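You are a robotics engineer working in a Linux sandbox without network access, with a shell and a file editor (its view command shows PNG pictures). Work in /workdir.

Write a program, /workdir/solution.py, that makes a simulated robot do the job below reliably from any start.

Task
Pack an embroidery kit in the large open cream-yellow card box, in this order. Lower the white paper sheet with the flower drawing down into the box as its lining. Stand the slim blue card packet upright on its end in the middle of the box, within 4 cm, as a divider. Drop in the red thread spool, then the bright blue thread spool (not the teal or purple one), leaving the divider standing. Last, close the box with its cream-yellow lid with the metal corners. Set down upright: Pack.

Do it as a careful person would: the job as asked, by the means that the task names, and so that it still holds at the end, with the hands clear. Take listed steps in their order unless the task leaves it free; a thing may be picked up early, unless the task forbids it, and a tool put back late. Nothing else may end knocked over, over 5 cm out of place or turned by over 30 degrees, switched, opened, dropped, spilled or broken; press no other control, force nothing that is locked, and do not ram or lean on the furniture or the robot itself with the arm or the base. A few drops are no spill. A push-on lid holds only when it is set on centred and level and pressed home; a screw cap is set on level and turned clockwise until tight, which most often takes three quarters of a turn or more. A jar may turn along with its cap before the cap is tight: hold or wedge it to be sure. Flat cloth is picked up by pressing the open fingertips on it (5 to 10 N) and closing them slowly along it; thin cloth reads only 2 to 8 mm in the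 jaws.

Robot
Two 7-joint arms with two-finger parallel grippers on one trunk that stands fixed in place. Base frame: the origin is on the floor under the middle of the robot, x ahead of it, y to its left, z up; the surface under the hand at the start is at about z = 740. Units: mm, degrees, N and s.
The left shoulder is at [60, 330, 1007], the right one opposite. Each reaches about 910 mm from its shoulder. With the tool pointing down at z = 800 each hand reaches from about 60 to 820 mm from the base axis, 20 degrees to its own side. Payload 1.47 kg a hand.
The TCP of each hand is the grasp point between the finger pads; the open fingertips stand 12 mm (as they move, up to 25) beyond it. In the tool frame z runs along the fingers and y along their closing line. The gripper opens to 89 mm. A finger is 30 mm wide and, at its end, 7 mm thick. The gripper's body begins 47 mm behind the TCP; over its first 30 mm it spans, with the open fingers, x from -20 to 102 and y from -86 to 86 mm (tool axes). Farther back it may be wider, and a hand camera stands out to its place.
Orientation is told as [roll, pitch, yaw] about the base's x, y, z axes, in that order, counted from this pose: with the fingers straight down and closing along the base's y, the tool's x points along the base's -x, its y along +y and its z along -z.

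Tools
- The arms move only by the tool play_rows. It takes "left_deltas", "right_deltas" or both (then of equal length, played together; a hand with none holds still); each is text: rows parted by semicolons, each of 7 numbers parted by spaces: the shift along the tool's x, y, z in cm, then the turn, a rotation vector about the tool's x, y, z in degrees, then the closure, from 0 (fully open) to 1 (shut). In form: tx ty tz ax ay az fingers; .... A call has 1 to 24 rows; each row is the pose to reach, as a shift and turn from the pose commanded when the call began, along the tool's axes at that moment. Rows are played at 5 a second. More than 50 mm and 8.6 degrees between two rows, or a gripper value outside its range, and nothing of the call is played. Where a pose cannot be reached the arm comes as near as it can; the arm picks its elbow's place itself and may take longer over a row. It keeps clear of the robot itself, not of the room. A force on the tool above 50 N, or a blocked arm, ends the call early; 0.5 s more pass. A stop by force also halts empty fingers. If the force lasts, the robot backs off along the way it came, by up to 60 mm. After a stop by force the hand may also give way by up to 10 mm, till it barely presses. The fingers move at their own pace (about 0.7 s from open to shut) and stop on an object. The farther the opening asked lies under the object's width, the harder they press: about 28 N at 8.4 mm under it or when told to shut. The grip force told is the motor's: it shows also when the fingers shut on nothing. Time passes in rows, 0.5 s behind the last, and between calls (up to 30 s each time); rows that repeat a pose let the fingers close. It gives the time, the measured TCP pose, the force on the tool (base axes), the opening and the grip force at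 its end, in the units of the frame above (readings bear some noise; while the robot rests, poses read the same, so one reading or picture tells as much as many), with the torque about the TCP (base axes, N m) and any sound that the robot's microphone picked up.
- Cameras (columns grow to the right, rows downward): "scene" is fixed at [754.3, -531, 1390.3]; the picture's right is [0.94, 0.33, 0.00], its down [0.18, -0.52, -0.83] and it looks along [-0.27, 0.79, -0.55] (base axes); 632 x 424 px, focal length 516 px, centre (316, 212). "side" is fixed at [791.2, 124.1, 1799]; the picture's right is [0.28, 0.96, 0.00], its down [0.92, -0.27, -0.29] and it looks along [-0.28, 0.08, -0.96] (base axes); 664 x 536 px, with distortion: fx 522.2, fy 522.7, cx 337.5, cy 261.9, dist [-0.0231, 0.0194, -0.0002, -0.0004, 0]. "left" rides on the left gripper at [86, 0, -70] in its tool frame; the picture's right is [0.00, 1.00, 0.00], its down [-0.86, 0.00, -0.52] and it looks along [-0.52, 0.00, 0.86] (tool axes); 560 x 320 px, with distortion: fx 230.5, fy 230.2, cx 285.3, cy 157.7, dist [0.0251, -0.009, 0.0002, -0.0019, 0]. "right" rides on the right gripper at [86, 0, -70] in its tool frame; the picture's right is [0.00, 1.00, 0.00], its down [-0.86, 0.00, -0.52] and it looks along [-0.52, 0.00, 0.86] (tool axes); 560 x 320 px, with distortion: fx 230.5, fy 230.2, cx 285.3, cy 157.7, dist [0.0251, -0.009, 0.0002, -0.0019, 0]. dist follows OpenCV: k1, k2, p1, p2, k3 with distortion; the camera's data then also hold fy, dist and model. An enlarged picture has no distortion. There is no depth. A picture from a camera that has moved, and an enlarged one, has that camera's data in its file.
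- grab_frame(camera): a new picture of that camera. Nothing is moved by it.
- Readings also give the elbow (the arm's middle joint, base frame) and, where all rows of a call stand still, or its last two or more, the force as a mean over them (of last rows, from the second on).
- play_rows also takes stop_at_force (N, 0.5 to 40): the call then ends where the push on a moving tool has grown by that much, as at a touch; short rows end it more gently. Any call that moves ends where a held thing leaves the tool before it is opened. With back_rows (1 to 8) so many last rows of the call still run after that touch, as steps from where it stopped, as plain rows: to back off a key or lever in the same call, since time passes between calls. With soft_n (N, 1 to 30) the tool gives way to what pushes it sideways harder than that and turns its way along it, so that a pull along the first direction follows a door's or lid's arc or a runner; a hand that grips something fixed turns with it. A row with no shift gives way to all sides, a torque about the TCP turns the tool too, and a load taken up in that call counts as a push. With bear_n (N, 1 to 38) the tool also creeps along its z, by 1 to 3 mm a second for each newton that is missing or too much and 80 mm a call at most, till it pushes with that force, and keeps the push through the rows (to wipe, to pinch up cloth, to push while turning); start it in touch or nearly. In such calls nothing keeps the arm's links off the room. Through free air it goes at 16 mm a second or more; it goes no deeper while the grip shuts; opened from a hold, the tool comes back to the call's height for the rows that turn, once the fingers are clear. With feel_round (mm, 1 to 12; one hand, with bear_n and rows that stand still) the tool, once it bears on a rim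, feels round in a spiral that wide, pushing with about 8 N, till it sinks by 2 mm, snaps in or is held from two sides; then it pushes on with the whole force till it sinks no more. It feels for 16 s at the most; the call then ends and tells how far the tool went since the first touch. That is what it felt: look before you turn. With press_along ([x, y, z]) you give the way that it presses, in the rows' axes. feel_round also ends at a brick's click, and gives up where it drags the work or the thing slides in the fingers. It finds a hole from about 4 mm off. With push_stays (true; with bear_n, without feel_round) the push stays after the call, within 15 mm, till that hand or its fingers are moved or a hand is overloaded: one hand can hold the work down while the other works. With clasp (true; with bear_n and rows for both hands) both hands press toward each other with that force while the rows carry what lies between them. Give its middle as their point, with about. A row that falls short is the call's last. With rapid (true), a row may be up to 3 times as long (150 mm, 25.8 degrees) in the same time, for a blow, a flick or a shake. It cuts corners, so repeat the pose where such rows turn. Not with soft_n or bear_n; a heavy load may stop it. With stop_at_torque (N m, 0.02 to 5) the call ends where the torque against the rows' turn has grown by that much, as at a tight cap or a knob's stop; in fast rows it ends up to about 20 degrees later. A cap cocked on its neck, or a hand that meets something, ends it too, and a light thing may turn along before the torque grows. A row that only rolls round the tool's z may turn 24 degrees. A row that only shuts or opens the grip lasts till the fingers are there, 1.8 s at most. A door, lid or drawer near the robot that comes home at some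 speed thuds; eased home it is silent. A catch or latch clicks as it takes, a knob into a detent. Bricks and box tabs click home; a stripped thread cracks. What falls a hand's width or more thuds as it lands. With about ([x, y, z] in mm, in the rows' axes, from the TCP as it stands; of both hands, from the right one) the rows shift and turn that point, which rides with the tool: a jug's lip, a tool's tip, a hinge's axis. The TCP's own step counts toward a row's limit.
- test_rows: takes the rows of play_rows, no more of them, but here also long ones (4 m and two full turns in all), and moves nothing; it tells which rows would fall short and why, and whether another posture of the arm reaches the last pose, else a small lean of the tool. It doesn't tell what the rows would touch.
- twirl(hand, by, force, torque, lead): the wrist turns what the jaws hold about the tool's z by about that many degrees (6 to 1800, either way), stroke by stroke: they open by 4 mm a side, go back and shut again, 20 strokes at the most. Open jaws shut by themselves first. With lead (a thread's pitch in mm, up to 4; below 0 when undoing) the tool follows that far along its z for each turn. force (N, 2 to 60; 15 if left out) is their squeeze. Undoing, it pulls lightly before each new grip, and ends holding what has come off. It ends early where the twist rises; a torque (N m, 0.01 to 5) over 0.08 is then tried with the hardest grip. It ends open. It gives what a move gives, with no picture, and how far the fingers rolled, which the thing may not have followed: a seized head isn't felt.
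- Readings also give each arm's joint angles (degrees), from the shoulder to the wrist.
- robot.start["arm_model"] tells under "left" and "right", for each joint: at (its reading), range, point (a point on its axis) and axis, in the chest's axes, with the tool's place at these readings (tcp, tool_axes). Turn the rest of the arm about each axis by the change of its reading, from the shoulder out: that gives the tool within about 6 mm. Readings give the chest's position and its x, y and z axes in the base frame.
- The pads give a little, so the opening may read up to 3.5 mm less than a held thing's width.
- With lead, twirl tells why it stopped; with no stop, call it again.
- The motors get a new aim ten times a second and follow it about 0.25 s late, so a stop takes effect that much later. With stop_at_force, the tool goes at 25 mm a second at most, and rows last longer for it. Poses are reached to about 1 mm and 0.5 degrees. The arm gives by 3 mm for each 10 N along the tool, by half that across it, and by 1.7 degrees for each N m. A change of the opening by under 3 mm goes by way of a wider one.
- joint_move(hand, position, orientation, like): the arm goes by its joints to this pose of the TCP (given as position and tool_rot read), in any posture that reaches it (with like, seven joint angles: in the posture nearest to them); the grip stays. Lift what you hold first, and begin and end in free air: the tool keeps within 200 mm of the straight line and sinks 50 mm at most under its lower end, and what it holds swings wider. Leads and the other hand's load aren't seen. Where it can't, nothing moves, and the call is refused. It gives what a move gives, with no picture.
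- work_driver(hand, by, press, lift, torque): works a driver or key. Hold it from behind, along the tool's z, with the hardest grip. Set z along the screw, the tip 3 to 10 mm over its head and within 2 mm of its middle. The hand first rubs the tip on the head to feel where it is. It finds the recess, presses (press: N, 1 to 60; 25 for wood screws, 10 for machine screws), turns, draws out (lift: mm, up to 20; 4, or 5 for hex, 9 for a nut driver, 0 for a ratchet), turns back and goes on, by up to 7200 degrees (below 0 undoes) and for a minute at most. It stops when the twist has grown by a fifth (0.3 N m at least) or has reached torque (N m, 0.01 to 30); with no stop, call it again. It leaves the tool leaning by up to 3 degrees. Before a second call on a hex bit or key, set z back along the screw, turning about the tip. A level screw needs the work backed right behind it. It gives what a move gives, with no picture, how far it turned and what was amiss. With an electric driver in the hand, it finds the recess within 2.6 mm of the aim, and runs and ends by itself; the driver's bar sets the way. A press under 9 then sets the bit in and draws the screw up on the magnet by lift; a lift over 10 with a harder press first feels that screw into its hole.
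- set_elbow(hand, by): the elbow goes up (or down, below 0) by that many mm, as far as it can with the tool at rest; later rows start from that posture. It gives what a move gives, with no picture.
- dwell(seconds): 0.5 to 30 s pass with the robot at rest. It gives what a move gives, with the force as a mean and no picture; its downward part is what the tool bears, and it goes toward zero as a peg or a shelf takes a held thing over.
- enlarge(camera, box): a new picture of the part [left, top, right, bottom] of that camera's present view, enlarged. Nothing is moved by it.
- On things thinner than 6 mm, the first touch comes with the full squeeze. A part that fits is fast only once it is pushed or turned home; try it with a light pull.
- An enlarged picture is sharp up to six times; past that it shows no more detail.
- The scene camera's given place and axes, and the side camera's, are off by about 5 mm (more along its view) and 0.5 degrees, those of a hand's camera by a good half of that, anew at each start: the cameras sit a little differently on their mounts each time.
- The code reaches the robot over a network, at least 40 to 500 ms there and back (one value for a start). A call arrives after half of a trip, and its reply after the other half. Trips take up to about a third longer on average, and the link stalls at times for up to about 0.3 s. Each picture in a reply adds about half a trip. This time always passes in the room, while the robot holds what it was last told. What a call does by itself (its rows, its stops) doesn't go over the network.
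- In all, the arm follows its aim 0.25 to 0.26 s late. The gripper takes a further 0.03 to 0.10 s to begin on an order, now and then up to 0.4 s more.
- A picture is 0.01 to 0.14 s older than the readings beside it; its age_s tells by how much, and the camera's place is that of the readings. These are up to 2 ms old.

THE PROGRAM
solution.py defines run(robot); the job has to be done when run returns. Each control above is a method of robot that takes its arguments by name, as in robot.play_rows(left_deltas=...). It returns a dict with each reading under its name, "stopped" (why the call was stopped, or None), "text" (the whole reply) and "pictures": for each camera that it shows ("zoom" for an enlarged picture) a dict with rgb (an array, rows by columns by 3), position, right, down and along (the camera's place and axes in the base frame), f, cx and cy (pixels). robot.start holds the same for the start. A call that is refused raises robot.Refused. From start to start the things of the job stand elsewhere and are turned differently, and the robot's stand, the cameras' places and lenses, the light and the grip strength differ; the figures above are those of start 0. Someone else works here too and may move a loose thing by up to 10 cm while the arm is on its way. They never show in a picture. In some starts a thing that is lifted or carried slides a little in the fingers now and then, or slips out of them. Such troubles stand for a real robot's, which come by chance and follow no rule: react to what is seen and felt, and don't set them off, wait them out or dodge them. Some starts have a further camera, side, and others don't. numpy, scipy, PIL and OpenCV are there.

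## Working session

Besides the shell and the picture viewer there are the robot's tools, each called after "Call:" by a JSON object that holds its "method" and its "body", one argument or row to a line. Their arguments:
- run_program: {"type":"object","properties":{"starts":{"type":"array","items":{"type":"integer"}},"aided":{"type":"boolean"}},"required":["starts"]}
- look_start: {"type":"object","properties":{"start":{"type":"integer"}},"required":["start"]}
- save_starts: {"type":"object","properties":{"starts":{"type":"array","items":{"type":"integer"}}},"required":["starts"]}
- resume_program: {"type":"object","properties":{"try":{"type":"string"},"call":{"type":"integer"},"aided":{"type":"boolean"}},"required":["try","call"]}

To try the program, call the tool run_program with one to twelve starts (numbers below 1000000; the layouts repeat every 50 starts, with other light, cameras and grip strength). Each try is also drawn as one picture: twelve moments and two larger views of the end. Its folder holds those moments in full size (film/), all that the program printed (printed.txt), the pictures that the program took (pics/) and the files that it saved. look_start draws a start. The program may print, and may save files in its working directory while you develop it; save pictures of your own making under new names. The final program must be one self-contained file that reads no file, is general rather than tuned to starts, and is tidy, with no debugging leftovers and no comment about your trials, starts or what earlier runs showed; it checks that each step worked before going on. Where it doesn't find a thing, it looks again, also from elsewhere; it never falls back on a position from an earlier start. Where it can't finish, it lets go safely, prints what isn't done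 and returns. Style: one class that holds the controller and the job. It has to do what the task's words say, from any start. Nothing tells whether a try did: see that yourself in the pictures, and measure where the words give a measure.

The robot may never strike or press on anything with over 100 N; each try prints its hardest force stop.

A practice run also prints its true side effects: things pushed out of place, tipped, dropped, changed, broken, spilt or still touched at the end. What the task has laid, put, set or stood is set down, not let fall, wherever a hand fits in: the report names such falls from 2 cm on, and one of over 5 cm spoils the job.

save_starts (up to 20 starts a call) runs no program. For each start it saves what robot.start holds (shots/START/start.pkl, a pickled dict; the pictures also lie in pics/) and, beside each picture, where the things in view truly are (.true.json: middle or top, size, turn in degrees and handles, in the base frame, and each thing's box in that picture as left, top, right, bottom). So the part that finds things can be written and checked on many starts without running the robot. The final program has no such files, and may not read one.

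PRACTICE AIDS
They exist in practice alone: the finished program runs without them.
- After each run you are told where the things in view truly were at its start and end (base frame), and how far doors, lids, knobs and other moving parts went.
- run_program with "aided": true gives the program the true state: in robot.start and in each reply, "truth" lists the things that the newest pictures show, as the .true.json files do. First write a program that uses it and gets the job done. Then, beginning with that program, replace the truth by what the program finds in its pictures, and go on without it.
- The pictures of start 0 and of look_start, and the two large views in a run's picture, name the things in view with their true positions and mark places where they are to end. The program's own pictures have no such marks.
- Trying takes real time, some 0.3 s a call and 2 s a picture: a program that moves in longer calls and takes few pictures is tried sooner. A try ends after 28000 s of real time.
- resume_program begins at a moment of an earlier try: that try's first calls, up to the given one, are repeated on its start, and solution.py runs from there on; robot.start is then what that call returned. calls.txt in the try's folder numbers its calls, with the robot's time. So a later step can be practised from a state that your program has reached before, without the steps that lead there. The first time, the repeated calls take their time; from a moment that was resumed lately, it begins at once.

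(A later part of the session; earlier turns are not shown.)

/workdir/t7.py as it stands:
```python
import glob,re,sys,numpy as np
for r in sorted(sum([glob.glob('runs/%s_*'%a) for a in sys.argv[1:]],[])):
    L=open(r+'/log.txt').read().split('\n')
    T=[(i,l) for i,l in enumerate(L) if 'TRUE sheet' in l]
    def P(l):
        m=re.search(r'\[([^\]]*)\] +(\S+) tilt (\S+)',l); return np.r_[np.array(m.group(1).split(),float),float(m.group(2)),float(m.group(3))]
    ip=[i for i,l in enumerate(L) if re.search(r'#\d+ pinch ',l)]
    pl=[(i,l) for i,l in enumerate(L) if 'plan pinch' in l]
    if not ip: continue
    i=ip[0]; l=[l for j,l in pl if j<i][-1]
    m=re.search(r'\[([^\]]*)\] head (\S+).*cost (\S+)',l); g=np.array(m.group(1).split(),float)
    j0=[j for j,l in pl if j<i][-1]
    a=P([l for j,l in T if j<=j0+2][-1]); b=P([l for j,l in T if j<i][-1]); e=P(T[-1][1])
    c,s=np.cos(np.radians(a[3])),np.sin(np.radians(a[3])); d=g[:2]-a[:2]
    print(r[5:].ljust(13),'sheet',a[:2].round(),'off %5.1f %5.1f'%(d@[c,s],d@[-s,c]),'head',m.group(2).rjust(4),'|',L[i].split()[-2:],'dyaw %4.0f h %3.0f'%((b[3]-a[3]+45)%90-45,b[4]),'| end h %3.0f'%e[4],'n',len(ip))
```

Call:
{"method": "run_program", "body": {
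  "starts": [120,121,126,128],
  "aided": true
}}

```text
start 120: the program ran to its end; ended at 402 s after 180 calls; force stops 0; side effects: none; picture: runs/059_start120/film.png
truly, at the start (base frame, mm): pattern sheet middle [480.0, 250.0, 740.0]; cream storage box middle [748.0, 153.0, 802.0], turned 12.0 degrees; bead pack middle [661.0, 373.0, 795.0], turned 170.0 degrees; cream storage box top [748.0, 153.0, 744.0], turned 12.0 degrees; thread spool middle [450.0, 400.0, 755.0], turned -105.0 degrees; thread spool middle [450.0, 480.0, 755.0], turned -105.0 degrees; cream storage box lid middle [430.0, -50.0, 835.0], turned 0.0 degrees; archive box lid middle [430.0, -50.0, 806.0], turned 0.0 degrees; archive box middle [430.0, -50.0, 778.0], turned 0.0 degrees
truly, at the end (base frame, mm): pattern sheet middle [755.0, 158.0, 757.0]; cream storage box middle [748.0, 153.0, 802.0], turned 12.0 degrees; bead pack middle [752.0, 140.0, 799.0], turned -178.0 degrees; cream storage box top [748.0, 153.0, 744.0], turned 12.0 degrees; thread spool middle [731.0, 243.0, 772.0], turned -63.0 degrees; thread spool middle [672.0, 222.0, 759.0], turned 102.0 degrees; cream storage box lid middle [430.0, -50.0, 835.0], turned 0.0 degrees; lint roller middle [610.0, 660.0, 766.0], turned -85.0 degrees
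truly, parts that move: teal iron dial turns from 0 (shut) to 270 (open) degrees: 0 at the start, 0 to 0 on the way, 0 at the end
red spool landed [559. 354. 768.] [-143.  236.  -34.] tilt 0; blue spool landed [436. 442. 755.] [-245.  348.  -47.] tilt 90; end [ 10.  -4. -58.] [  4. -13.  -3.] [-17.  90. -30.] [-76.  69. -43.] tilt 1 [1, 2, 2, 2]
The kit is packed and the box is closed.

start 121: the program ran to its end; ended at 293 s after 133 calls; force stops 0; side effects: none; picture: runs/059_start121/film.png
truly, at the start (base frame, mm): pattern sheet middle [380.0, 250.0, 740.0]; cream storage box middle [625.0, 132.0, 802.0], turned -169.0 degrees; bead pack middle [401.0, 616.0, 795.0], turned 103.0 degrees; cream storage box top [625.0, 132.0, 744.0], turned -169.0 degrees; thread spool middle [350.0, 400.0, 755.0], turned -105.0 degrees; thread spool middle [350.0, 480.0, 755.0], turned -105.0 degrees; cream storage box lid middle [330.0, -50.0, 835.0], turned 0.0 degrees; archive box lid middle [330.0, -50.0, 806.0], turned 0.0 degrees; archive box middle [330.0, -50.0, 778.0], turned 0.0 degrees; lint roller middle [510.0, 660.0, 766.0], turned -85.0 degrees; sponge middle [600.0, 610.0, 756.0]
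truly, at the end (base frame, mm): pattern sheet middle [610.0, 130.0, 747.0]; cream storage box middle [625.0, 132.0, 802.0], turned -169.0 degrees; bead pack middle [628.0, 116.0, 799.0], turned 11.0 degrees; cream storage box top [625.0, 132.0, 744.0], turned -169.0 degrees; thread spool middle [642.0, 55.0, 759.0], turned -169.0 degrees; thread spool middle [605.0, 221.0, 759.0], turned 12.0 degrees; cream storage box lid middle [330.0, -50.0, 835.0], turned 0.0 degrees; lint roller middle [510.0, 660.0, 766.0], turned -85.0 degrees; sponge middle [600.0, 610.0, 756.0]
truly, parts that move: teal iron dial turns from 0 (shut) to 270 (open) degrees: 0 at the start, 0 to 0 on the way, 0 at the end
red spool landed [399. 327. 755.] [ 185. -235.  -47.] tilt 90; blue spool landed [429. 298. 755.] [ 161. -200.  -47.] tilt 90; end [-15.  -2. -58.] [  3. -16.  -3.] [ 17. -77. -43.] [-20.  89. -43.] tilt 0 [1, 1, 2, 2]
The kit is packed and the box is closed.

start 126: the program ran to its end; ended at 268 s after 127 calls; force stops 0; side effects: none; picture: runs/059_start126/film.png
truly, at the start (base frame, mm): pattern sheet middle [480.0, 250.0, 740.0]; cream storage box middle [740.0, 170.0, 802.0], turned 0.0 degrees; bead pack middle [415.0, 545.0, 795.0], turned 114.0 degrees; cream storage box top [740.0, 170.0, 744.0], turned 0.0 degrees; thread spool middle [450.0, 400.0, 755.0], turned -105.0 degrees; thread spool middle [450.0, 480.0, 755.0], turned -105.0 degrees; cream storage box lid middle [430.0, -50.0, 835.0], turned 0.0 degrees; archive box lid middle [430.0, -50.0, 806.0], turned 0.0 degrees; lint roller middle [610.0, 660.0, 766.0], turned -85.0 degrees; archive box middle [430.0, -50.0, 778.0], turned 0.0 degrees
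truly, at the end (base frame, mm): pattern sheet middle [724.0, 171.0, 746.0]; cream storage box middle [740.0, 170.0, 802.0], turned 0.0 degrees; bead pack middle [738.0, 157.0, 799.0], turned 4.0 degrees; cream storage box top [740.0, 170.0, 744.0], turned 0.0 degrees; thread spool middle [742.0, 66.0, 772.0], turned 16.0 degrees; thread spool middle [724.0, 199.0, 759.0], turned -98.0 degrees; cream storage box lid middle [430.0, -50.0, 835.0], turned 0.0 degrees; lint roller middle [610.0, 660.0, 766.0], turned -85.0 degrees
truly, parts that move: teal iron dial turns from 0 (shut) to 270 (open) degrees: 0 at the start, 0 to 0 on the way, 0 at the end
red spool landed [460. 372. 768.] [-280.  202.  -34.] tilt 0; blue spool landed [724. 199. 759.] [-16.  29. -43.] tilt 90; end [-16.   0. -58.] [ -2. -13.  -3.] [   2. -104.  -30.] [-16.  29. -43.] tilt 0 [1, 1, 2, 1]
The kit is packed and the box is closed.

start 128: the program ran to its end; ended at 561 s after 387 calls; force stops 0; side effects: spare spool on the floor; picture: runs/059_start128/film.png
truly, at the start (base frame, mm): pattern sheet middle [380.0, 250.0, 740.0]; cream storage box middle [640.0, 170.0, 802.0], turned 0.0 degrees; bead pack middle [269.0, 490.0, 795.0], turned -36.0 degrees; cream storage box top [640.0, 170.0, 744.0], turned 0.0 degrees; thread spool middle [350.0, 400.0, 755.0], turned -105.0 degrees; thread spool middle [350.0, 480.0, 755.0], turned -105.0 degrees; cream storage box lid middle [330.0, -50.0, 835.0], turned 0.0 degrees; archive box lid middle [330.0, -50.0, 806.0], turned 0.0 degrees; archive box middle [330.0, -50.0, 778.0], turned 0.0 degrees; lint roller middle [510.0, 660.0, 766.0], turned -85.0 degrees
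truly, at the end (base frame, mm): pattern sheet middle [630.0, 171.0, 752.0]; cream storage box middle [640.0, 170.0, 802.0], turned 0.0 degrees; bead pack middle [646.0, 156.0, 799.0], turned -180.0 degrees; cream storage box top [640.0, 170.0, 744.0], turned 0.0 degrees; thread spool middle [659.0, 261.0, 759.0], turned 104.0 degrees; thread spool middle [928.0, 776.0, 15.0], turned 172.0 degrees; cream storage box lid middle [330.0, -50.0, 835.0], turned 0.0 degrees; lint roller middle [510.0, 660.0, 766.0], turned -85.0 degrees; sponge middle [600.0, 610.0, 756.0]
truly, parts that move: teal iron dial turns from 0 (shut) to 270 (open) degrees: 0 at the start, 0 to 0 on the way, 0 at the end
red spool landed [659. 261. 759.] [ 19.  91. -43.] tilt 90; blue spool landed [222. 869.  27.] [-418.  699. -775.] tilt 90; Setback: the blue spool is not to be seen.
Setback: the blue spool is not to be seen.
Setback: the blue spool is not to be seen.
Setback: the blue spool is not to be seen.
Not done: blue spool, lid.
```

```bash
cd /workdir && cat src/*.py dev_log.py > solution.py && python -c "import solution"
```

```text
(no output)
```

Call:
{"method": "run_program", "body": {
  "starts": [150,151,152,153,154,155,156,157,158,159,160,161],
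  "aided": true
}}

```text
start 150: the program ran to its end; ended at 346 s after 143 calls; force stops 0; side effects: none; picture: runs/060_start150/film.png
truly, at the start (base frame, mm): pattern sheet middle [480.0, 300.0, 740.0]; cream storage box middle [740.0, 220.0, 802.0], turned 0.0 degrees; bead pack middle [566.0, 535.0, 795.0], turned 170.0 degrees; cream storage box top [740.0, 220.0, 744.0], turned 0.0 degrees; thread spool middle [450.0, 450.0, 755.0], turned -105.0 degrees; thread spool middle [450.0, 530.0, 755.0], turned -105.0 degrees; cream storage box lid middle [430.0, 0.0, 835.0], turned 0.0 degrees; archive box lid middle [430.0, 0.0, 806.0], turned 0.0 degrees; archive box middle [430.0, 0.0, 778.0], turned 0.0 degrees
truly, at the end (base frame, mm): pattern sheet middle [736.0, 226.0, 747.0]; cream storage box middle [749.0, 227.0, 802.0], turned 0.0 degrees; bead pack middle [749.0, 212.0, 799.0], turned 180.0 degrees; cream storage box top [749.0, 227.0, 744.0], turned 0.0 degrees; thread spool middle [751.0, 317.0, 759.0], turned -16.0 degrees; thread spool middle [749.0, 128.0, 759.0], turned 15.0 degrees; cream storage box lid middle [750.0, 227.0, 851.0], turned 0.0 degrees
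truly, parts that move: teal iron dial turns from 0 (shut) to 270 (open) degrees: 0 at the start, 0 to 0 on the way, 0 at the end
The kit is packed and the box is closed.
end t 345.8 calls 143

start 151: the program ran to its end; ended at 314 s after 146 calls; force stops 0; side effects: none; picture: runs/060_start151/film.png
truly, at the start (base frame, mm): pattern sheet middle [480.0, 250.0, 740.0]; cream storage box middle [729.0, 134.0, 802.0], turned 13.0 degrees; bead pack middle [428.0, 536.0, 795.0], turned 161.0 degrees; cream storage box top [729.0, 134.0, 744.0], turned 13.0 degrees; thread spool middle [450.0, 400.0, 755.0], turned -105.0 degrees; thread spool middle [450.0, 480.0, 755.0], turned -105.0 degrees; cream storage box lid middle [430.0, -50.0, 835.0], turned 0.0 degrees; archive box lid middle [430.0, -50.0, 806.0], turned 0.0 degrees; archive box middle [430.0, -50.0, 778.0], turned 0.0 degrees
truly, at the end (base frame, mm): pattern sheet middle [721.0, 142.0, 747.0]; cream storage box middle [737.0, 144.0, 802.0], turned 13.0 degrees; bead pack middle [741.0, 132.0, 799.0], turned -168.0 degrees; cream storage box top [737.0, 144.0, 744.0], turned 13.0 degrees; thread spool middle [701.0, 243.0, 759.0], turned 11.0 degrees; thread spool middle [737.0, 226.0, 765.0], turned -175.0 degrees; cream storage box lid middle [736.0, 143.0, 851.0], turned 13.0 degrees; lint roller middle [610.0, 660.0, 766.0], turned -85.0 degrees
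truly, parts that move: teal iron dial turns from 0 (shut) to 270 (open) degrees: 0 at the start, 0 to 0 on the way, 0 at the end
The kit is packed and the box is closed.
end t 314.0 calls 146

start 152: the program ran to its end; ended at 301 s after 148 calls; force stops 0; side effects: none; picture: runs/060_start152/film.png
truly, at the start (base frame, mm): pattern sheet middle [480.0, 200.0, 740.0]; cream storage box middle [741.0, 58.0, 802.0], turned -1.0 degrees; bead pack middle [493.0, 566.0, 795.0], turned 110.0 degrees; cream storage box top [741.0, 58.0, 744.0], turned -1.0 degrees; thread spool middle [450.0, 350.0, 755.0], turned -105.0 degrees; thread spool middle [450.0, 430.0, 755.0], turned -105.0 degrees; cream storage box lid middle [430.0, -100.0, 835.0], turned 0.0 degrees; archive box lid middle [430.0, -100.0, 806.0], turned 0.0 degrees; archive box middle [430.0, -100.0, 778.0], turned 0.0 degrees
truly, at the end (base frame, mm): pattern sheet middle [741.0, 66.0, 748.0]; cream storage box middle [749.0, 65.0, 802.0], turned -1.0 degrees; bead pack middle [747.0, 49.0, 799.0], turned -10.0 degrees; cream storage box top [749.0, 65.0, 744.0], turned -1.0 degrees; thread spool middle [749.0, 158.0, 759.0], turned -40.0 degrees; thread spool middle [683.0, 183.0, 759.0], turned 124.0 degrees; cream storage box lid middle [749.0, 65.0, 851.0], turned -1.0 degrees; lint roller middle [610.0, 610.0, 766.0], turned -85.0 degrees
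truly, parts that move: teal iron dial turns from 0 (shut) to 270 (open) degrees: 0 at the start, 0 to 0 on the way, 0 at the end
The kit is packed and the box is closed.
end t 301.2 calls 148

start 153: the program ran to its end; ended at 328 s after 143 calls; force stops 0; side effects: none; picture: runs/060_start153/film.png
truly, at the start (base frame, mm): pattern sheet middle [430.0, 300.0, 740.0]; cream storage box middle [694.0, 172.0, 802.0], turned -6.0 degrees; bead pack middle [317.0, 538.0, 795.0], turned 60.0 degrees; cream storage box top [694.0, 172.0, 744.0], turned -6.0 degrees; thread spool middle [400.0, 450.0, 755.0], turned -105.0 degrees; thread spool middle [400.0, 530.0, 755.0], turned -105.0 degrees; cream storage box lid middle [380.0, 0.0, 835.0], turned 0.0 degrees; archive box lid middle [380.0, 0.0, 806.0], turned 0.0 degrees; archive box middle [380.0, 0.0, 778.0], turned 0.0 degrees; lint roller middle [560.0, 710.0, 766.0], turned -85.0 degrees
truly, at the end (base frame, mm): pattern sheet middle [688.0, 180.0, 748.0]; cream storage box middle [703.0, 177.0, 802.0], turned -6.0 degrees; bead pack middle [701.0, 164.0, 799.0], turned -6.0 degrees; cream storage box top [703.0, 177.0, 744.0], turned -6.0 degrees; thread spool middle [694.0, 98.0, 759.0], turned -6.0 degrees; thread spool middle [713.0, 278.0, 759.0], turned -5.0 degrees; cream storage box lid middle [703.0, 178.0, 851.0], turned -6.0 degrees; lint roller middle [560.0, 710.0, 766.0], turned -85.0 degrees
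truly, parts that move: teal iron dial turns from 0 (shut) to 270 (open) degrees: 0 at the start, 0 to 0 on the way, 0 at the end
The kit is packed and the box is closed.
end t 327.4 calls 143

start 154: the program ran to its end; ended at 316 s after 142 calls; force stops 0; side effects: none; picture: runs/060_start154/film.png
truly, at the start (base frame, mm): pattern sheet middle [430.0, 300.0, 740.0]; cream storage box middle [660.0, 212.0, 802.0], turned -176.0 degrees; bead pack middle [490.0, 554.0, 795.0], turned -163.0 degrees; cream storage box top [660.0, 212.0, 744.0], turned -176.0 degrees; thread spool middle [400.0, 450.0, 755.0], turned -105.0 degrees; thread spool middle [400.0, 530.0, 755.0], turned -105.0 degrees; cream storage box lid middle [380.0, 0.0, 835.0], turned 0.0 degrees; archive box lid middle [380.0, 0.0, 806.0], turned 0.0 degrees; archive box middle [380.0, 0.0, 778.0], turned 0.0 degrees
truly, at the end (base frame, mm): pattern sheet middle [678.0, 223.0, 752.0]; cream storage box middle [670.0, 221.0, 802.0], turned -176.0 degrees; bead pack middle [675.0, 207.0, 799.0], turned -176.0 degrees; cream storage box top [670.0, 221.0, 744.0], turned -176.0 degrees; thread spool middle [675.0, 142.0, 759.0], turned 3.0 degrees; thread spool middle [662.0, 323.0, 759.0], turned 5.0 degrees; cream storage box lid middle [670.0, 220.0, 851.0], turned 4.0 degrees; lint roller middle [560.0, 710.0, 766.0], turned -85.0 degrees
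truly, parts that move: teal iron dial turns from 0 (shut) to 270 (open) degrees: 0 at the start, 0 to 0 on the way, 0 at the end
The kit is packed and the box is closed.
end t 316.0 calls 142

start 155: the program ran to its end; ended at 379 s after 177 calls; force stops 0; side effects: none; picture: runs/060_start155/film.png
truly, at the start (base frame, mm): pattern sheet middle [480.0, 250.0, 740.0]; cream storage box middle [755.0, 142.0, 802.0], turned -176.0 degrees; bead pack middle [660.0, 473.0, 795.0], turned 117.0 degrees; cream storage box top [755.0, 142.0, 744.0], turned -176.0 degrees; thread spool middle [450.0, 400.0, 755.0], turned -105.0 degrees; thread spool middle [450.0, 480.0, 755.0], turned -105.0 degrees; cream storage box lid middle [430.0, -50.0, 835.0], turned 0.0 degrees; archive box lid middle [430.0, -50.0, 806.0], turned 0.0 degrees; archive box middle [430.0, -50.0, 778.0], turned 0.0 degrees
truly, at the end (base frame, mm): pattern sheet middle [757.0, 150.0, 749.0]; cream storage box middle [767.0, 149.0, 802.0], turned -176.0 degrees; bead pack middle [765.0, 134.0, 799.0], turned 5.0 degrees; cream storage box top [767.0, 149.0, 744.0], turned -176.0 degrees; thread spool middle [760.0, 234.0, 759.0], turned -27.0 degrees; thread spool middle [700.0, 221.0, 759.0], turned -82.0 degrees; cream storage box lid middle [767.0, 150.0, 851.0], turned 5.0 degrees; lint roller middle [610.0, 660.0, 766.0], turned -85.0 degrees
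truly, parts that move: teal iron dial turns from 0 (shut) to 270 (open) degrees: 0 at the start, 0 to 0 on the way, 0 at the end
The kit is packed and the box is closed.
end t 378.7 calls 177

start 156: the program ran to its end; ended at 355 s after 146 calls; force stops 0; side effects: none; picture: runs/060_start156/film.png
truly, at the start (base frame, mm): pattern sheet middle [430.0, 250.0, 740.0]; cream storage box middle [710.0, 131.0, 802.0], turned -179.0 degrees; bead pack middle [480.0, 507.0, 795.0], turned -162.0 degrees; cream storage box top [710.0, 131.0, 744.0], turned -179.0 degrees; thread spool middle [400.0, 400.0, 755.0], turned -105.0 degrees; thread spool middle [400.0, 480.0, 755.0], turned -105.0 degrees; cream storage box lid middle [380.0, -50.0, 835.0], turned 0.0 degrees; archive box lid middle [380.0, -50.0, 806.0], turned 0.0 degrees; archive box middle [380.0, -50.0, 778.0], turned 0.0 degrees
truly, at the end (base frame, mm): pattern sheet middle [703.0, 140.0, 749.0]; cream storage box middle [717.0, 138.0, 802.0], turned -179.0 degrees; bead pack middle [721.0, 126.0, 799.0], turned -179.0 degrees; cream storage box top [717.0, 138.0, 744.0], turned -179.0 degrees; thread spool middle [689.0, 58.0, 759.0], turned 16.0 degrees; thread spool middle [715.0, 240.0, 759.0], turned 2.0 degrees; cream storage box lid middle [718.0, 138.0, 851.0], turned 1.0 degrees; lint roller middle [560.0, 660.0, 766.0], turned -85.0 degrees
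truly, parts that move: teal iron dial turns from 0 (shut) to 270 (open) degrees: 0 at the start, 0 to 0 on the way, 0 at the end
The kit is packed and the box is closed.
end t 354.8 calls 146

start 157: the program ran to its end; ended at 305 s after 143 calls; force stops 0; side effects: none; picture: runs/060_start157/film.png
truly, at the start (base frame, mm): pattern sheet middle [480.0, 250.0, 740.0]; cream storage box middle [740.0, 170.0, 802.0], turned 0.0 degrees; bead pack middle [561.0, 188.0, 795.0], turned -39.0 degrees; cream storage box top [740.0, 170.0, 744.0], turned 0.0 degrees; thread spool middle [450.0, 400.0, 755.0], turned -105.0 degrees; thread spool middle [450.0, 480.0, 755.0], turned -105.0 degrees; cream storage box lid middle [430.0, -50.0, 835.0], turned 0.0 degrees; archive box lid middle [430.0, -50.0, 806.0], turned 0.0 degrees; archive box middle [430.0, -50.0, 778.0], turned 0.0 degrees
truly, at the end (base frame, mm): pattern sheet middle [734.0, 173.0, 748.0]; cream storage box middle [748.0, 176.0, 802.0], turned 0.0 degrees; bead pack middle [747.0, 158.0, 799.0], turned 0.0 degrees; cream storage box top [748.0, 176.0, 744.0], turned 0.0 degrees; thread spool middle [757.0, 263.0, 759.0], turned 161.0 degrees; thread spool middle [710.0, 264.0, 759.0], turned 23.0 degrees; cream storage box lid middle [748.0, 176.0, 851.0], turned 0.0 degrees; lint roller middle [610.0, 660.0, 766.0], turned -85.0 degrees
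truly, parts that move: teal iron dial turns from 0 (shut) to 270 (open) degrees: 0 at the start, 0 to 0 on the way, 0 at the end
The kit is packed and the box is closed.
end t 305.0 calls 143

start 158: the program ran to its end; ended at 378 s after 150 calls; force stops 0; side effects: none; picture: runs/060_start158/film.png
truly, at the start (base frame, mm): pattern sheet middle [380.0, 300.0, 740.0]; cream storage box middle [636.0, 159.0, 802.0], turned 177.0 degrees; bead pack middle [586.0, 497.0, 795.0], turned -71.0 degrees; cream storage box top [636.0, 159.0, 744.0], turned 177.0 degrees; thread spool middle [350.0, 450.0, 755.0], turned -105.0 degrees; thread spool middle [350.0, 530.0, 755.0], turned -105.0 degrees; cream storage box lid middle [330.0, 0.0, 835.0], turned 0.0 degrees; archive box lid middle [330.0, 0.0, 806.0], turned 0.0 degrees; archive box middle [330.0, 0.0, 778.0], turned 0.0 degrees; lint roller middle [510.0, 710.0, 766.0], turned -85.0 degrees
truly, at the end (base frame, mm): pattern sheet middle [629.0, 170.0, 747.0]; cream storage box middle [646.0, 166.0, 802.0], turned 176.0 degrees; bead pack middle [648.0, 153.0, 799.0], turned -4.0 degrees; cream storage box top [646.0, 166.0, 744.0], turned 176.0 degrees; thread spool middle [671.0, 87.0, 759.0], turned 136.0 degrees; thread spool middle [650.0, 268.0, 759.0], turned -3.0 degrees; cream storage box lid middle [646.0, 166.0, 851.0], turned -4.0 degrees; lint roller middle [510.0, 710.0, 766.0], turned -85.0 degrees
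truly, parts that move: teal iron dial turns from 0 (shut) to 270 (open) degrees: 0 at the start, 0 to 0 on the way, 0 at the end
The kit is packed and the box is closed.
end t 377.9 calls 150

start 159: the program ran to its end; ended at 332 s after 151 calls; force stops 0; side effects: none; picture: runs/060_start159/film.png
truly, at the start (base frame, mm): pattern sheet middle [430.0, 200.0, 740.0]; cream storage box middle [679.0, 151.0, 802.0], turned 95.0 degrees; bead pack middle [424.0, 570.0, 795.0], turned -133.0 degrees; cream storage box top [679.0, 151.0, 744.0], turned 95.0 degrees; thread spool middle [400.0, 350.0, 755.0], turned -105.0 degrees; thread spool middle [400.0, 430.0, 755.0], turned -105.0 degrees; cream storage box lid middle [380.0, -100.0, 835.0], turned 0.0 degrees; archive box lid middle [380.0, -100.0, 806.0], turned 0.0 degrees; archive box middle [380.0, -100.0, 778.0], turned 0.0 degrees; lint roller middle [560.0, 610.0, 766.0], turned -85.0 degrees; sponge middle [650.0, 560.0, 756.0]
truly, at the end (base frame, mm): pattern sheet middle [680.0, 164.0, 752.0]; cream storage box middle [683.0, 157.0, 802.0], turned 96.0 degrees; bead pack middle [696.0, 162.0, 799.0], turned -84.0 degrees; cream storage box top [683.0, 157.0, 744.0], turned 96.0 degrees; thread spool middle [785.0, 165.0, 759.0], turned 96.0 degrees; thread spool middle [600.0, 114.0, 759.0], turned 126.0 degrees; cream storage box lid middle [683.0, 157.0, 851.0], turned 96.0 degrees; lint roller middle [560.0, 610.0, 766.0], turned -85.0 degrees; sponge middle [650.0, 560.0, 756.0]
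truly, parts that move: teal iron dial turns from 0 (shut) to 270 (open) degrees: 0 at the start, 0 to 0 on the way, 0 at the end
The kit is packed and the box is closed.
end t 332.2 calls 151

start 160: the program ran to its end; ended at 451 s after 208 calls; force stops 0; side effects: none; picture: runs/060_start160/film.png
truly, at the start (base frame, mm): pattern sheet middle [480.0, 250.0, 740.0]; cream storage box middle [769.0, 189.0, 802.0], turned 180.0 degrees; bead pack middle [600.0, 477.0, 795.0], turned -110.0 degrees; cream storage box top [769.0, 189.0, 744.0], turned 180.0 degrees; thread spool middle [450.0, 400.0, 755.0], turned -105.0 degrees; thread spool middle [450.0, 480.0, 755.0], turned -105.0 degrees; cream storage box lid middle [430.0, -50.0, 835.0], turned 0.0 degrees; archive box lid middle [430.0, -50.0, 806.0], turned 0.0 degrees; archive box middle [430.0, -50.0, 778.0], turned 0.0 degrees; lint roller middle [610.0, 660.0, 766.0], turned -85.0 degrees
truly, at the end (base frame, mm): pattern sheet middle [790.0, 200.0, 758.0]; cream storage box middle [781.0, 196.0, 802.0], turned 180.0 degrees; bead pack middle [782.0, 178.0, 799.0], turned -180.0 degrees; cream storage box top [781.0, 196.0, 744.0], turned 180.0 degrees; thread spool middle [807.0, 267.0, 759.0], turned 149.0 degrees; thread spool middle [758.0, 261.0, 770.0], turned -40.0 degrees; cream storage box lid middle [781.0, 196.0, 851.0], turned 0.0 degrees; lint roller middle [610.0, 660.0, 766.0], turned -85.0 degrees
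truly, parts that move: teal iron dial turns from 0 (shut) to 270 (open) degrees: 0 at the start, 0 to 0 on the way, 0 at the end
The kit is packed and the box is closed.
end t 451.0 calls 208

start 161: the program ran to its end; ended at 355 s after 148 calls; force stops 0; side effects: none; picture: runs/060_start161/film.png
truly, at the start (base frame, mm): pattern sheet middle [430.0, 250.0, 740.0]; cream storage box middle [690.0, 170.0, 802.0], turned 0.0 degrees; bead pack middle [524.0, 502.0, 795.0], turned -145.0 degrees; cream storage box top [690.0, 170.0, 744.0], turned 0.0 degrees; thread spool middle [400.0, 400.0, 755.0], turned -105.0 degrees; thread spool middle [400.0, 480.0, 755.0], turned -105.0 degrees; cream storage box lid middle [380.0, -50.0, 835.0], turned 0.0 degrees; archive box lid middle [380.0, -50.0, 806.0], turned 0.0 degrees; archive box middle [380.0, -50.0, 778.0], turned 0.0 degrees
truly, at the end (base frame, mm): pattern sheet middle [687.0, 176.0, 748.0]; cream storage box middle [699.0, 177.0, 802.0], turned 0.0 degrees; bead pack middle [700.0, 161.0, 799.0], turned 179.0 degrees; cream storage box top [699.0, 177.0, 744.0], turned 0.0 degrees; thread spool middle [700.0, 94.0, 759.0], turned 180.0 degrees; thread spool middle [699.0, 262.0, 759.0], turned 1.0 degrees; cream storage box lid middle [699.0, 177.0, 851.0], turned 0.0 degrees; lint roller middle [560.0, 660.0, 766.0], turned -85.0 degrees
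truly, parts that move: teal iron dial turns from 0 (shut) to 270 (open) degrees: 0 at the start, 0 to 0 on the way, 0 at the end
The kit is packed and the box is closed.
end t 354.7 calls 148
```

```bash
cd /workdir && cat sm.py && python sm.py 060 2>&1 | cut -c1-170 | head -90
```

```text
"""summary of logs: only the notable lines"""
import sys,glob,re,numpy as np
for r in sorted(glob.glob('runs/%s_*'%sys.argv[1]),key=lambda s:int(s.split('start')[-1])):
    L=open(r+'/log.txt').read().split('\n'); out=[]
    for l in L:
        m=re.search(r'see (\w+ ?\w*) \[.*err \[([^\]]*)\]',l)
        if m:
            e=np.array(m.group(2).split(),float)
            if np.abs(e[:3]).max()>5.5 or (abs(e[3])>9 and 'spool' not in l): out.append(re.sub(r' cpu.*','',l))
        elif any(w in l for w in ('MISS','Error','False','thud','short')) or ('stop' in l and 'changed by as muc' not in l): out.append(l[:170])
    done=[l for l in L if 'DONE' in l]
    print('==',r[5:],'inspects',len(done),'last',L[-2][:14])
    for l in out[:int(sys.argv[2]) if len(sys.argv)>2 else 14]: print('   ',re.sub(r' +',' ',l))
== 060_start150 inspects 4 last  342.2 #142 se
     222.0 #83 MISS box [16]
== 060_start151 inspects 4 last  310.3 #145 se
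     26.1 #13 MISS packet [1, 2, 3]
     152.9 #65 MISS box [13]
     228.5 #98 see blue spool [18] [729.7 221.3 755. ] 254 m 0.79 s 1.0 err [ 0.7 5.3 -10. 50.4]
== 060_start152 inspects 4 last  297.8 #147 se
     216.5 #93 MISS blue spool [17]
== 060_start153 inspects 4 last  323.6 #142 se
     208.9 #83 MISS box [16]
== 060_start154 inspects 4 last  312.9 #141 se
     207.2 #83 MISS box [16]
== 060_start155 inspects 4 last  375.3 #176 se
     27.0 #12 MISS packet [1, 2, 3]
     36.4 #15 MISS packet [5]
     41.1 #19 MISS packet [6]
     45.4 #23 MISS packet [7]
     84.3 #38 MISS box [10]
     284.5 #124 stop stopped in row 2 (right hand): the held thing left the tool; the comma [387.5 126.6 920.5] [ 0. -0.5 -0.2] open 64.6
== 060_start156 inspects 4 last  351.2 #145 se
     229.6 #85 MISS box [16]
== 060_start157 inspects 4 last  302.1 #142 se
     68.9 #27 MISS box [7]
== 060_start158 inspects 4 last  374.6 #149 se
     39.3 #14 see red spool [1, 2, 3] [362.1 454. 768. ] 5 m 0.73 s 1.0 err [ 12.1 4. 13. -18.6]
     79.4 #27 MISS box [7]
     246.3 #90 MISS box [18]
== 060_start159 inspects 4 last  329.2 #150 se
     24.2 #11 see packet [1, 2, 3] [423.2 570.8 795. ] 57 m 0.75 s 1.0 err [-0.8 0.8 0. 9.6]
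     160.9 #64 MISS box [13]
== 060_start160 inspects 6 last  447.0 #207 se
     113.3 #44 stop stopped in row 10 (left hand): the held thing left the tool; the comma [698.7 294.3 990.1] [ 0. -0.6 0.6] open 0.0
     113.3 #44 text heard: thud
     116.7 #47 MISS packet [10]
     119.9 #50 MISS packet [11]
     125.5 #54 MISS packet [12]
     134.0 #58 MISS packet [13]
     142.2 #62 MISS packet [14]
     150.2 #66 MISS packet [15]
     155.9 #70 MISS packet [16]
     220.0 #100 see packet [cross] [478.6 247.3 795. ] -40 m 0.67 s 1.0 err [-0.4 -0.7 0. 9.6] top [0. 0. 1.]
== 060_start161 inspects 4 last  350.7 #147 se
     79.1 #28 MISS box [7]
     174.8 #68 MISS box [14]
```

View /workdir/runs/060_start160/film.png

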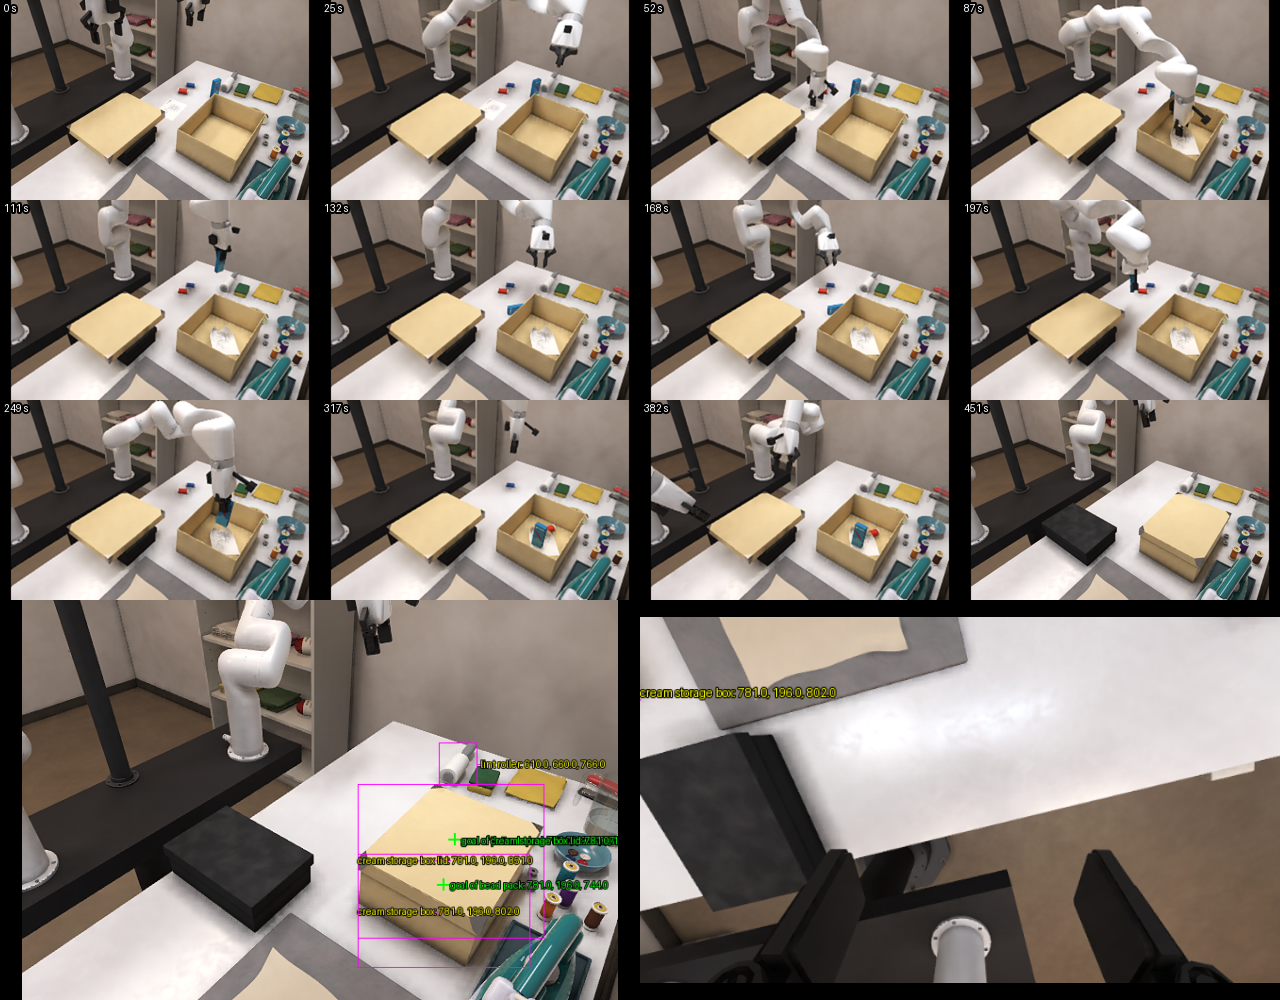

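```bash
cd /workdir && awk '$1>265' runs/060_start155/log.txt | cut -c1-190 | head -70; python t7.py 060 | tail -15
```

```text
 265.8 #114 namespace(side=90, offset=40, lean=9, pitch=30, turn=np.float64(4.325405760703518), cost=np.float64(4.147821213154165))
 270.9 #117 calib [-1.1 -0.5  0.   0.5] [-1.7 -0.2  0.   0.2] [-0.6 -0.5 -1.5 -0.1 -0.1 -0. ] [ 0.1 -1.2 -3.   0.1 -0.1 -0. ]
 281.3 #122    TRUE lid [431. -49. 869.] 0.0 tilt 1
 281.3 #122 carry [428.2 -49.4 853. ] sq 22.45 [ 0.8 -0.3 -1.3] d 351.92 [ 23  -1 -11] [-27   5  11] 64.6 64.3
 283.2 #123    TRUE lid [431. -50. 904.] 0.0 tilt 0
 283.2 #123 carry [428.1 -50.2 887.9] sq 21.3 [ 0.  -0.2 -0.9] d 351.82 [21 13 -6] [-25  -2   9] 64.6 64.3
 284.5 #124    TRUE lid [432. -48. 835.] 0.0 tilt 0
 284.5 #124   stop stopped in row 2 (right hand): the held thing left the tool; the comma [387.5 126.6 920.5] [ 0.  -0.5 -0.2] open 64.6
 284.5 #124 carry [429.7 -49.3 893.8] sq -0.44 [ 1.6 -0.1  0.4] d 352.92 [0 2 2] [ 1  0 -1] 64.6 64.0
 295.3 #130 see lid [27] [430.6 -47.5 835. ] 1 m 0.76 s 0.68 err [-1.4  0.5  0.   0.7] cpu 0.07
 298.9 #132 see box [28] [754.1 141.5 802. ] 5 m 0 s 0 err [-0.9 -0.5  0.   0.5] cpu 0.07
 310.5 #136 namespace(side=90, offset=40, lean=9, pitch=30, turn=np.float64(3.797325919791774), cost=np.float64(3.602923248653802))
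 315.5 #139 calib [-0.9 -0.8  0.   0.5] [-1.6 -0.3  0.   0.6] [-0.4 -0.4 -1.6 -0.1 -0.1 -0. ] [ 0.1 -1.  -2.9  0.1 -0.1  0. ]
 324.6 #143    TRUE lid [437. -47. 836.] 1.0 tilt 0
 326.5 #144    TRUE lid [436. -47. 869.] 1.0 tilt 0
 326.5 #144 carry [429.3 -47.3 853.1] sq 23.71 [-0.9  0.2 -1.8] d 351.65 [ 27  -7 -26] [-26  13  14] 65.3 61.7
 328.4 #145    TRUE lid [437. -47. 905.] 0.0 tilt 0
 328.4 #145 carry [431.1 -47.8 888.8] sq 22.9 [-0.2  0.2 -1. ] d 352.14 [28  5  1] [-25   3  -2] 65.3 61.2
 329.2 #146    TRUE lid [436. -47. 911.] 1.0 tilt 0
 329.2 #146 carry [430.2 -47.6 894.4] sq 23.15 [-0.8 -0.3 -1.7] d 351.35 [26 -4 -1] [-24  12   8] 65.3 61.2
 331.1 #147    TRUE lid [488. -18. 910.] 1.0 tilt 0
 331.1 #147 carry [481.7 -18.2 893.8] sq 20.71 [ 1.  -0.4 -2. ] d 351.77 [24  1 -7] [-21   6  -6] 65.3 60.8
 333.0 #148    TRUE lid [541.  12. 910.] 1.0 tilt 1
 333.0 #148 carry [534.   11.8 893.9] sq 20.94 [ 0.1 -0.2 -1. ] d 351.91 [ 22  -3 -18] [-27  14  -5] 65.3 61.3
 334.9 #149    TRUE lid [592.  42. 911.] 2.0 tilt 0
 334.9 #149 carry [585.6  41.5 894.5] sq 21.14 [ 0.8 -0.8  0.1] d 351.84 [ 24  -2 -13] [-29   9   7] 65.3 61.3
 336.9 #150    TRUE lid [643.  72. 911.] 2.0 tilt 0
 336.9 #150 carry [636.5  71.2 894.3] sq 21.57 [-0.7 -0.4 -1.7] d 351.56 [ 24 -14 -11] [-27  20   2] 65.3 61.3
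 338.8 #151    TRUE lid [694. 102. 910.] 3.0 tilt 0
 338.8 #151 carry [687.5 101.8 893.8] sq 21.45 [ 0.6 -0.2 -0.5] d 351.38 [ 25  -5 -13] [-27  12   1] 65.3 61.3
 340.7 #152    TRUE lid [744. 133. 910.] 4.0 tilt 0
 340.7 #152 carry [737.1 132.2 893.7] sq 21.59 [ 0.1  0.1 -1.6] d 351.5 [ 22  -2 -14] [-27   7  -4] 65.3 61.3
 341.8 #153    TRUE lid [760. 142. 910.] 4.0 tilt 0
 341.8 #153 carry [753.7 141.2 894.1] sq 22.61 [ 0.8 -0.2 -0.1] d 351.69 [25 10 -3] [-27   1 -10] 65.3 61.3
 343.7 #154    TRUE lid [752. 131. 904.] 4.0 tilt 5
 343.7 #154 carry [746.6 131.5 887.6] sq 21.48 [-0.4  0.  -2.8] d 351.54 [23  4 -3] [-27  -1  -3] 65.3 61.3
 344.8 #155    TRUE lid [752. 131. 899.] 4.0 tilt 5
 344.8 #155 carry [746.  131.6 882.3] sq 21.96 [ 0.3 -0.2 -1. ] d 351.69 [24  2 -2] [-26   0   1] 65.3 61.3
 345.8 #156    TRUE lid [752. 132. 894.] 4.0 tilt 5
 345.8 #156 carry [745.8 132.  877.5] sq 22.23 [-1.2  0.  -2. ] d 351.54 [23  5  6] [-29  -2   3] 65.3 61.3
 346.9 #157    TRUE lid [752. 131. 889.] 4.0 tilt 5
 346.9 #157 carry [746.  131.5 872.7] sq 22.01 [ 0.7  0.7 -0.7] d 351.52 [24  6 -7] [-26   4  -4] 65.3 61.3
 348.0 #158    TRUE lid [751. 131. 884.] 4.0 tilt 6
 348.0 #158 carry [745.4 131.5 867.3] sq 22.23 [-0.2  0.8 -1.5] d 351.46 [ 28  -5 -12] [-29  12   9] 65.3 61.3
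 349.9 #159    TRUE sheet [747.8 142.2 745. ] 7.7 tilt 26.0
 349.9 #159    TRUE box [760. 144. 802.] -176.0 tilt 0
 349.9 #159    TRUE packet [758. 129. 799.] 5.0 tilt 0
 349.9 #159    TRUE lid [760. 141. 884.] 4.0 tilt 5
 349.9 #159    TRUE red spool [753. 228. 759.] 24 tilt 90
 349.9 #159    TRUE blue spool [693. 216. 759.] 24 tilt 90
 349.9 #159 carry [754.6 141.7 867.6] sq 22.41 [-0.3  0.1 -1.8] d 351.26 [25 -4  2] [-26   7 -11] 65.3 61.3
 351.4 #160    TRUE sheet [753.2 146.8 745. ] 7.7 tilt 26.0
 351.4 #160    TRUE box [766. 148. 802.] -175.0 tilt 0
 351.4 #160    TRUE packet [764. 134. 799.] 5.0 tilt 0
 351.4 #160    TRUE lid [766. 148. 885.] 4.0 tilt 5
 351.4 #160    TRUE red spool [759. 233. 759.] 24 tilt 90
 351.4 #160    TRUE blue spool [699. 221. 759.] 24 tilt 90
 351.4 #160 carry [760.6 148.1 868.1] sq 22.01 [-0.2  0.1 -1.1] d 351.57 [21  6  6] [-27   6  -4] 65.3 61.3
 352.4 #161    TRUE lid [766. 149. 881.] 4.0 tilt 5
 352.4 #161 carry [760.6 148.9 864.3] sq 22.13 [-1.1 -0.1 -1. ] d 351.47 [24  4 -6] [-27   4  -2] 65.3 61.3
 353.5 #162    TRUE lid [767. 149. 879.] 4.0 tilt 3
 353.5 #162 carry [760.8 148.6 862.2] sq 21.61 [-0.1  0.  -1.6] d 351.68 [21  2  1] [-25   9   0] 65.3 61.3
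 354.6 #163    TRUE lid [767. 149. 875.] 4.0 tilt 2
 354.6 #163 carry [760.6 148.4 858.8] sq 22.66 [ 0.5 -0.4  0.5] d 351.31 [22  6  7] [-22  -2  -3] 65.3 61.3
 355.7 #164    TRUE lid [767. 150. 872.] 4.0 tilt 1
 355.7 #164 carry [760.4 149.2 855.6] sq 22.07 [ 0.1  0.2 -1.9] d 351.64 [22 -2  3] [-25   6   2] 65.3 61.3
 356.8 #165    TRUE lid [767. 150. 868.] 4.0 tilt 0
 356.8 #165 carry [760.8 149.1 852.4] sq 22.47 [-1.6  0.8 -1.7] d 351.46 [25 -3  4] [-27   6  -5] 65.3 61.3
 357.7 #166 carry [759.7 148.6 852. ] sq 22.7 [-0.4  1.6 -1.3] d 351.26 [27  1 -6] [-32   3  -2] 65.3 61.3
 358.8 #167    TRUE lid [766. 150. 863.] 4.0 tilt 0
060_start150  sheet [480. 300.] off  -0.5  61.3 head    4 | ['True', '1.8'] dyaw    1 h  35 | end h  18 n 1
060_start151  sheet [480. 250.] off   1.1  63.6 head    4 | ['True', '1.4'] dyaw   -0 h  35 | end h  18 n 1
060_start152  sheet [480. 200.] off  -2.7  61.8 head    4 | ['True', '1.5'] dyaw    0 h  36 | end h  22 n 1
060_start153  sheet [430. 300.] off   0.0  60.5 head    4 | ['True', '1.6'] dyaw   -0 h  35 | end h  23 n 1
060_start154  sheet [430. 300.] off  -1.6  61.1 head   11 | ['True', '1.7'] dyaw    8 h  37 | end h  41 n 1
060_start155  sheet [480. 250.] off  -1.5  61.1 head    4 | ['True', '1.9'] dyaw    1 h  41 | end h  26 n 1
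060_start156  sheet [430. 250.] off   0.5  61.8 head    3 | ['True', '2.0'] dyaw    0 h  35 | end h  27 n 1
060_start157  sheet [480. 250.] off  -2.7  59.2 head    4 | ['True', '1.6'] dyaw    0 h  34 | end h  23 n 1
060_start158  sheet [380. 300.] off  -1.2  59.8 head    5 | ['True', '1.6'] dyaw    1 h  35 | end h  18 n 1
060_start159  sheet [430. 200.] off  -1.6  59.6 head   12 | ['True', '1.3'] dyaw    8 h  37 | end h  39 n 1
060_start160  sheet [480. 250.] off  -2.1  59.9 head    3 | ['True', '1.5'] dyaw   32 h  64 | end h  64 n 1
060_start161  sheet [430. 250.] off   0.4  60.2 head    4 | ['True', '1.7'] dyaw    0 h  35 | end h  26 n 1
```

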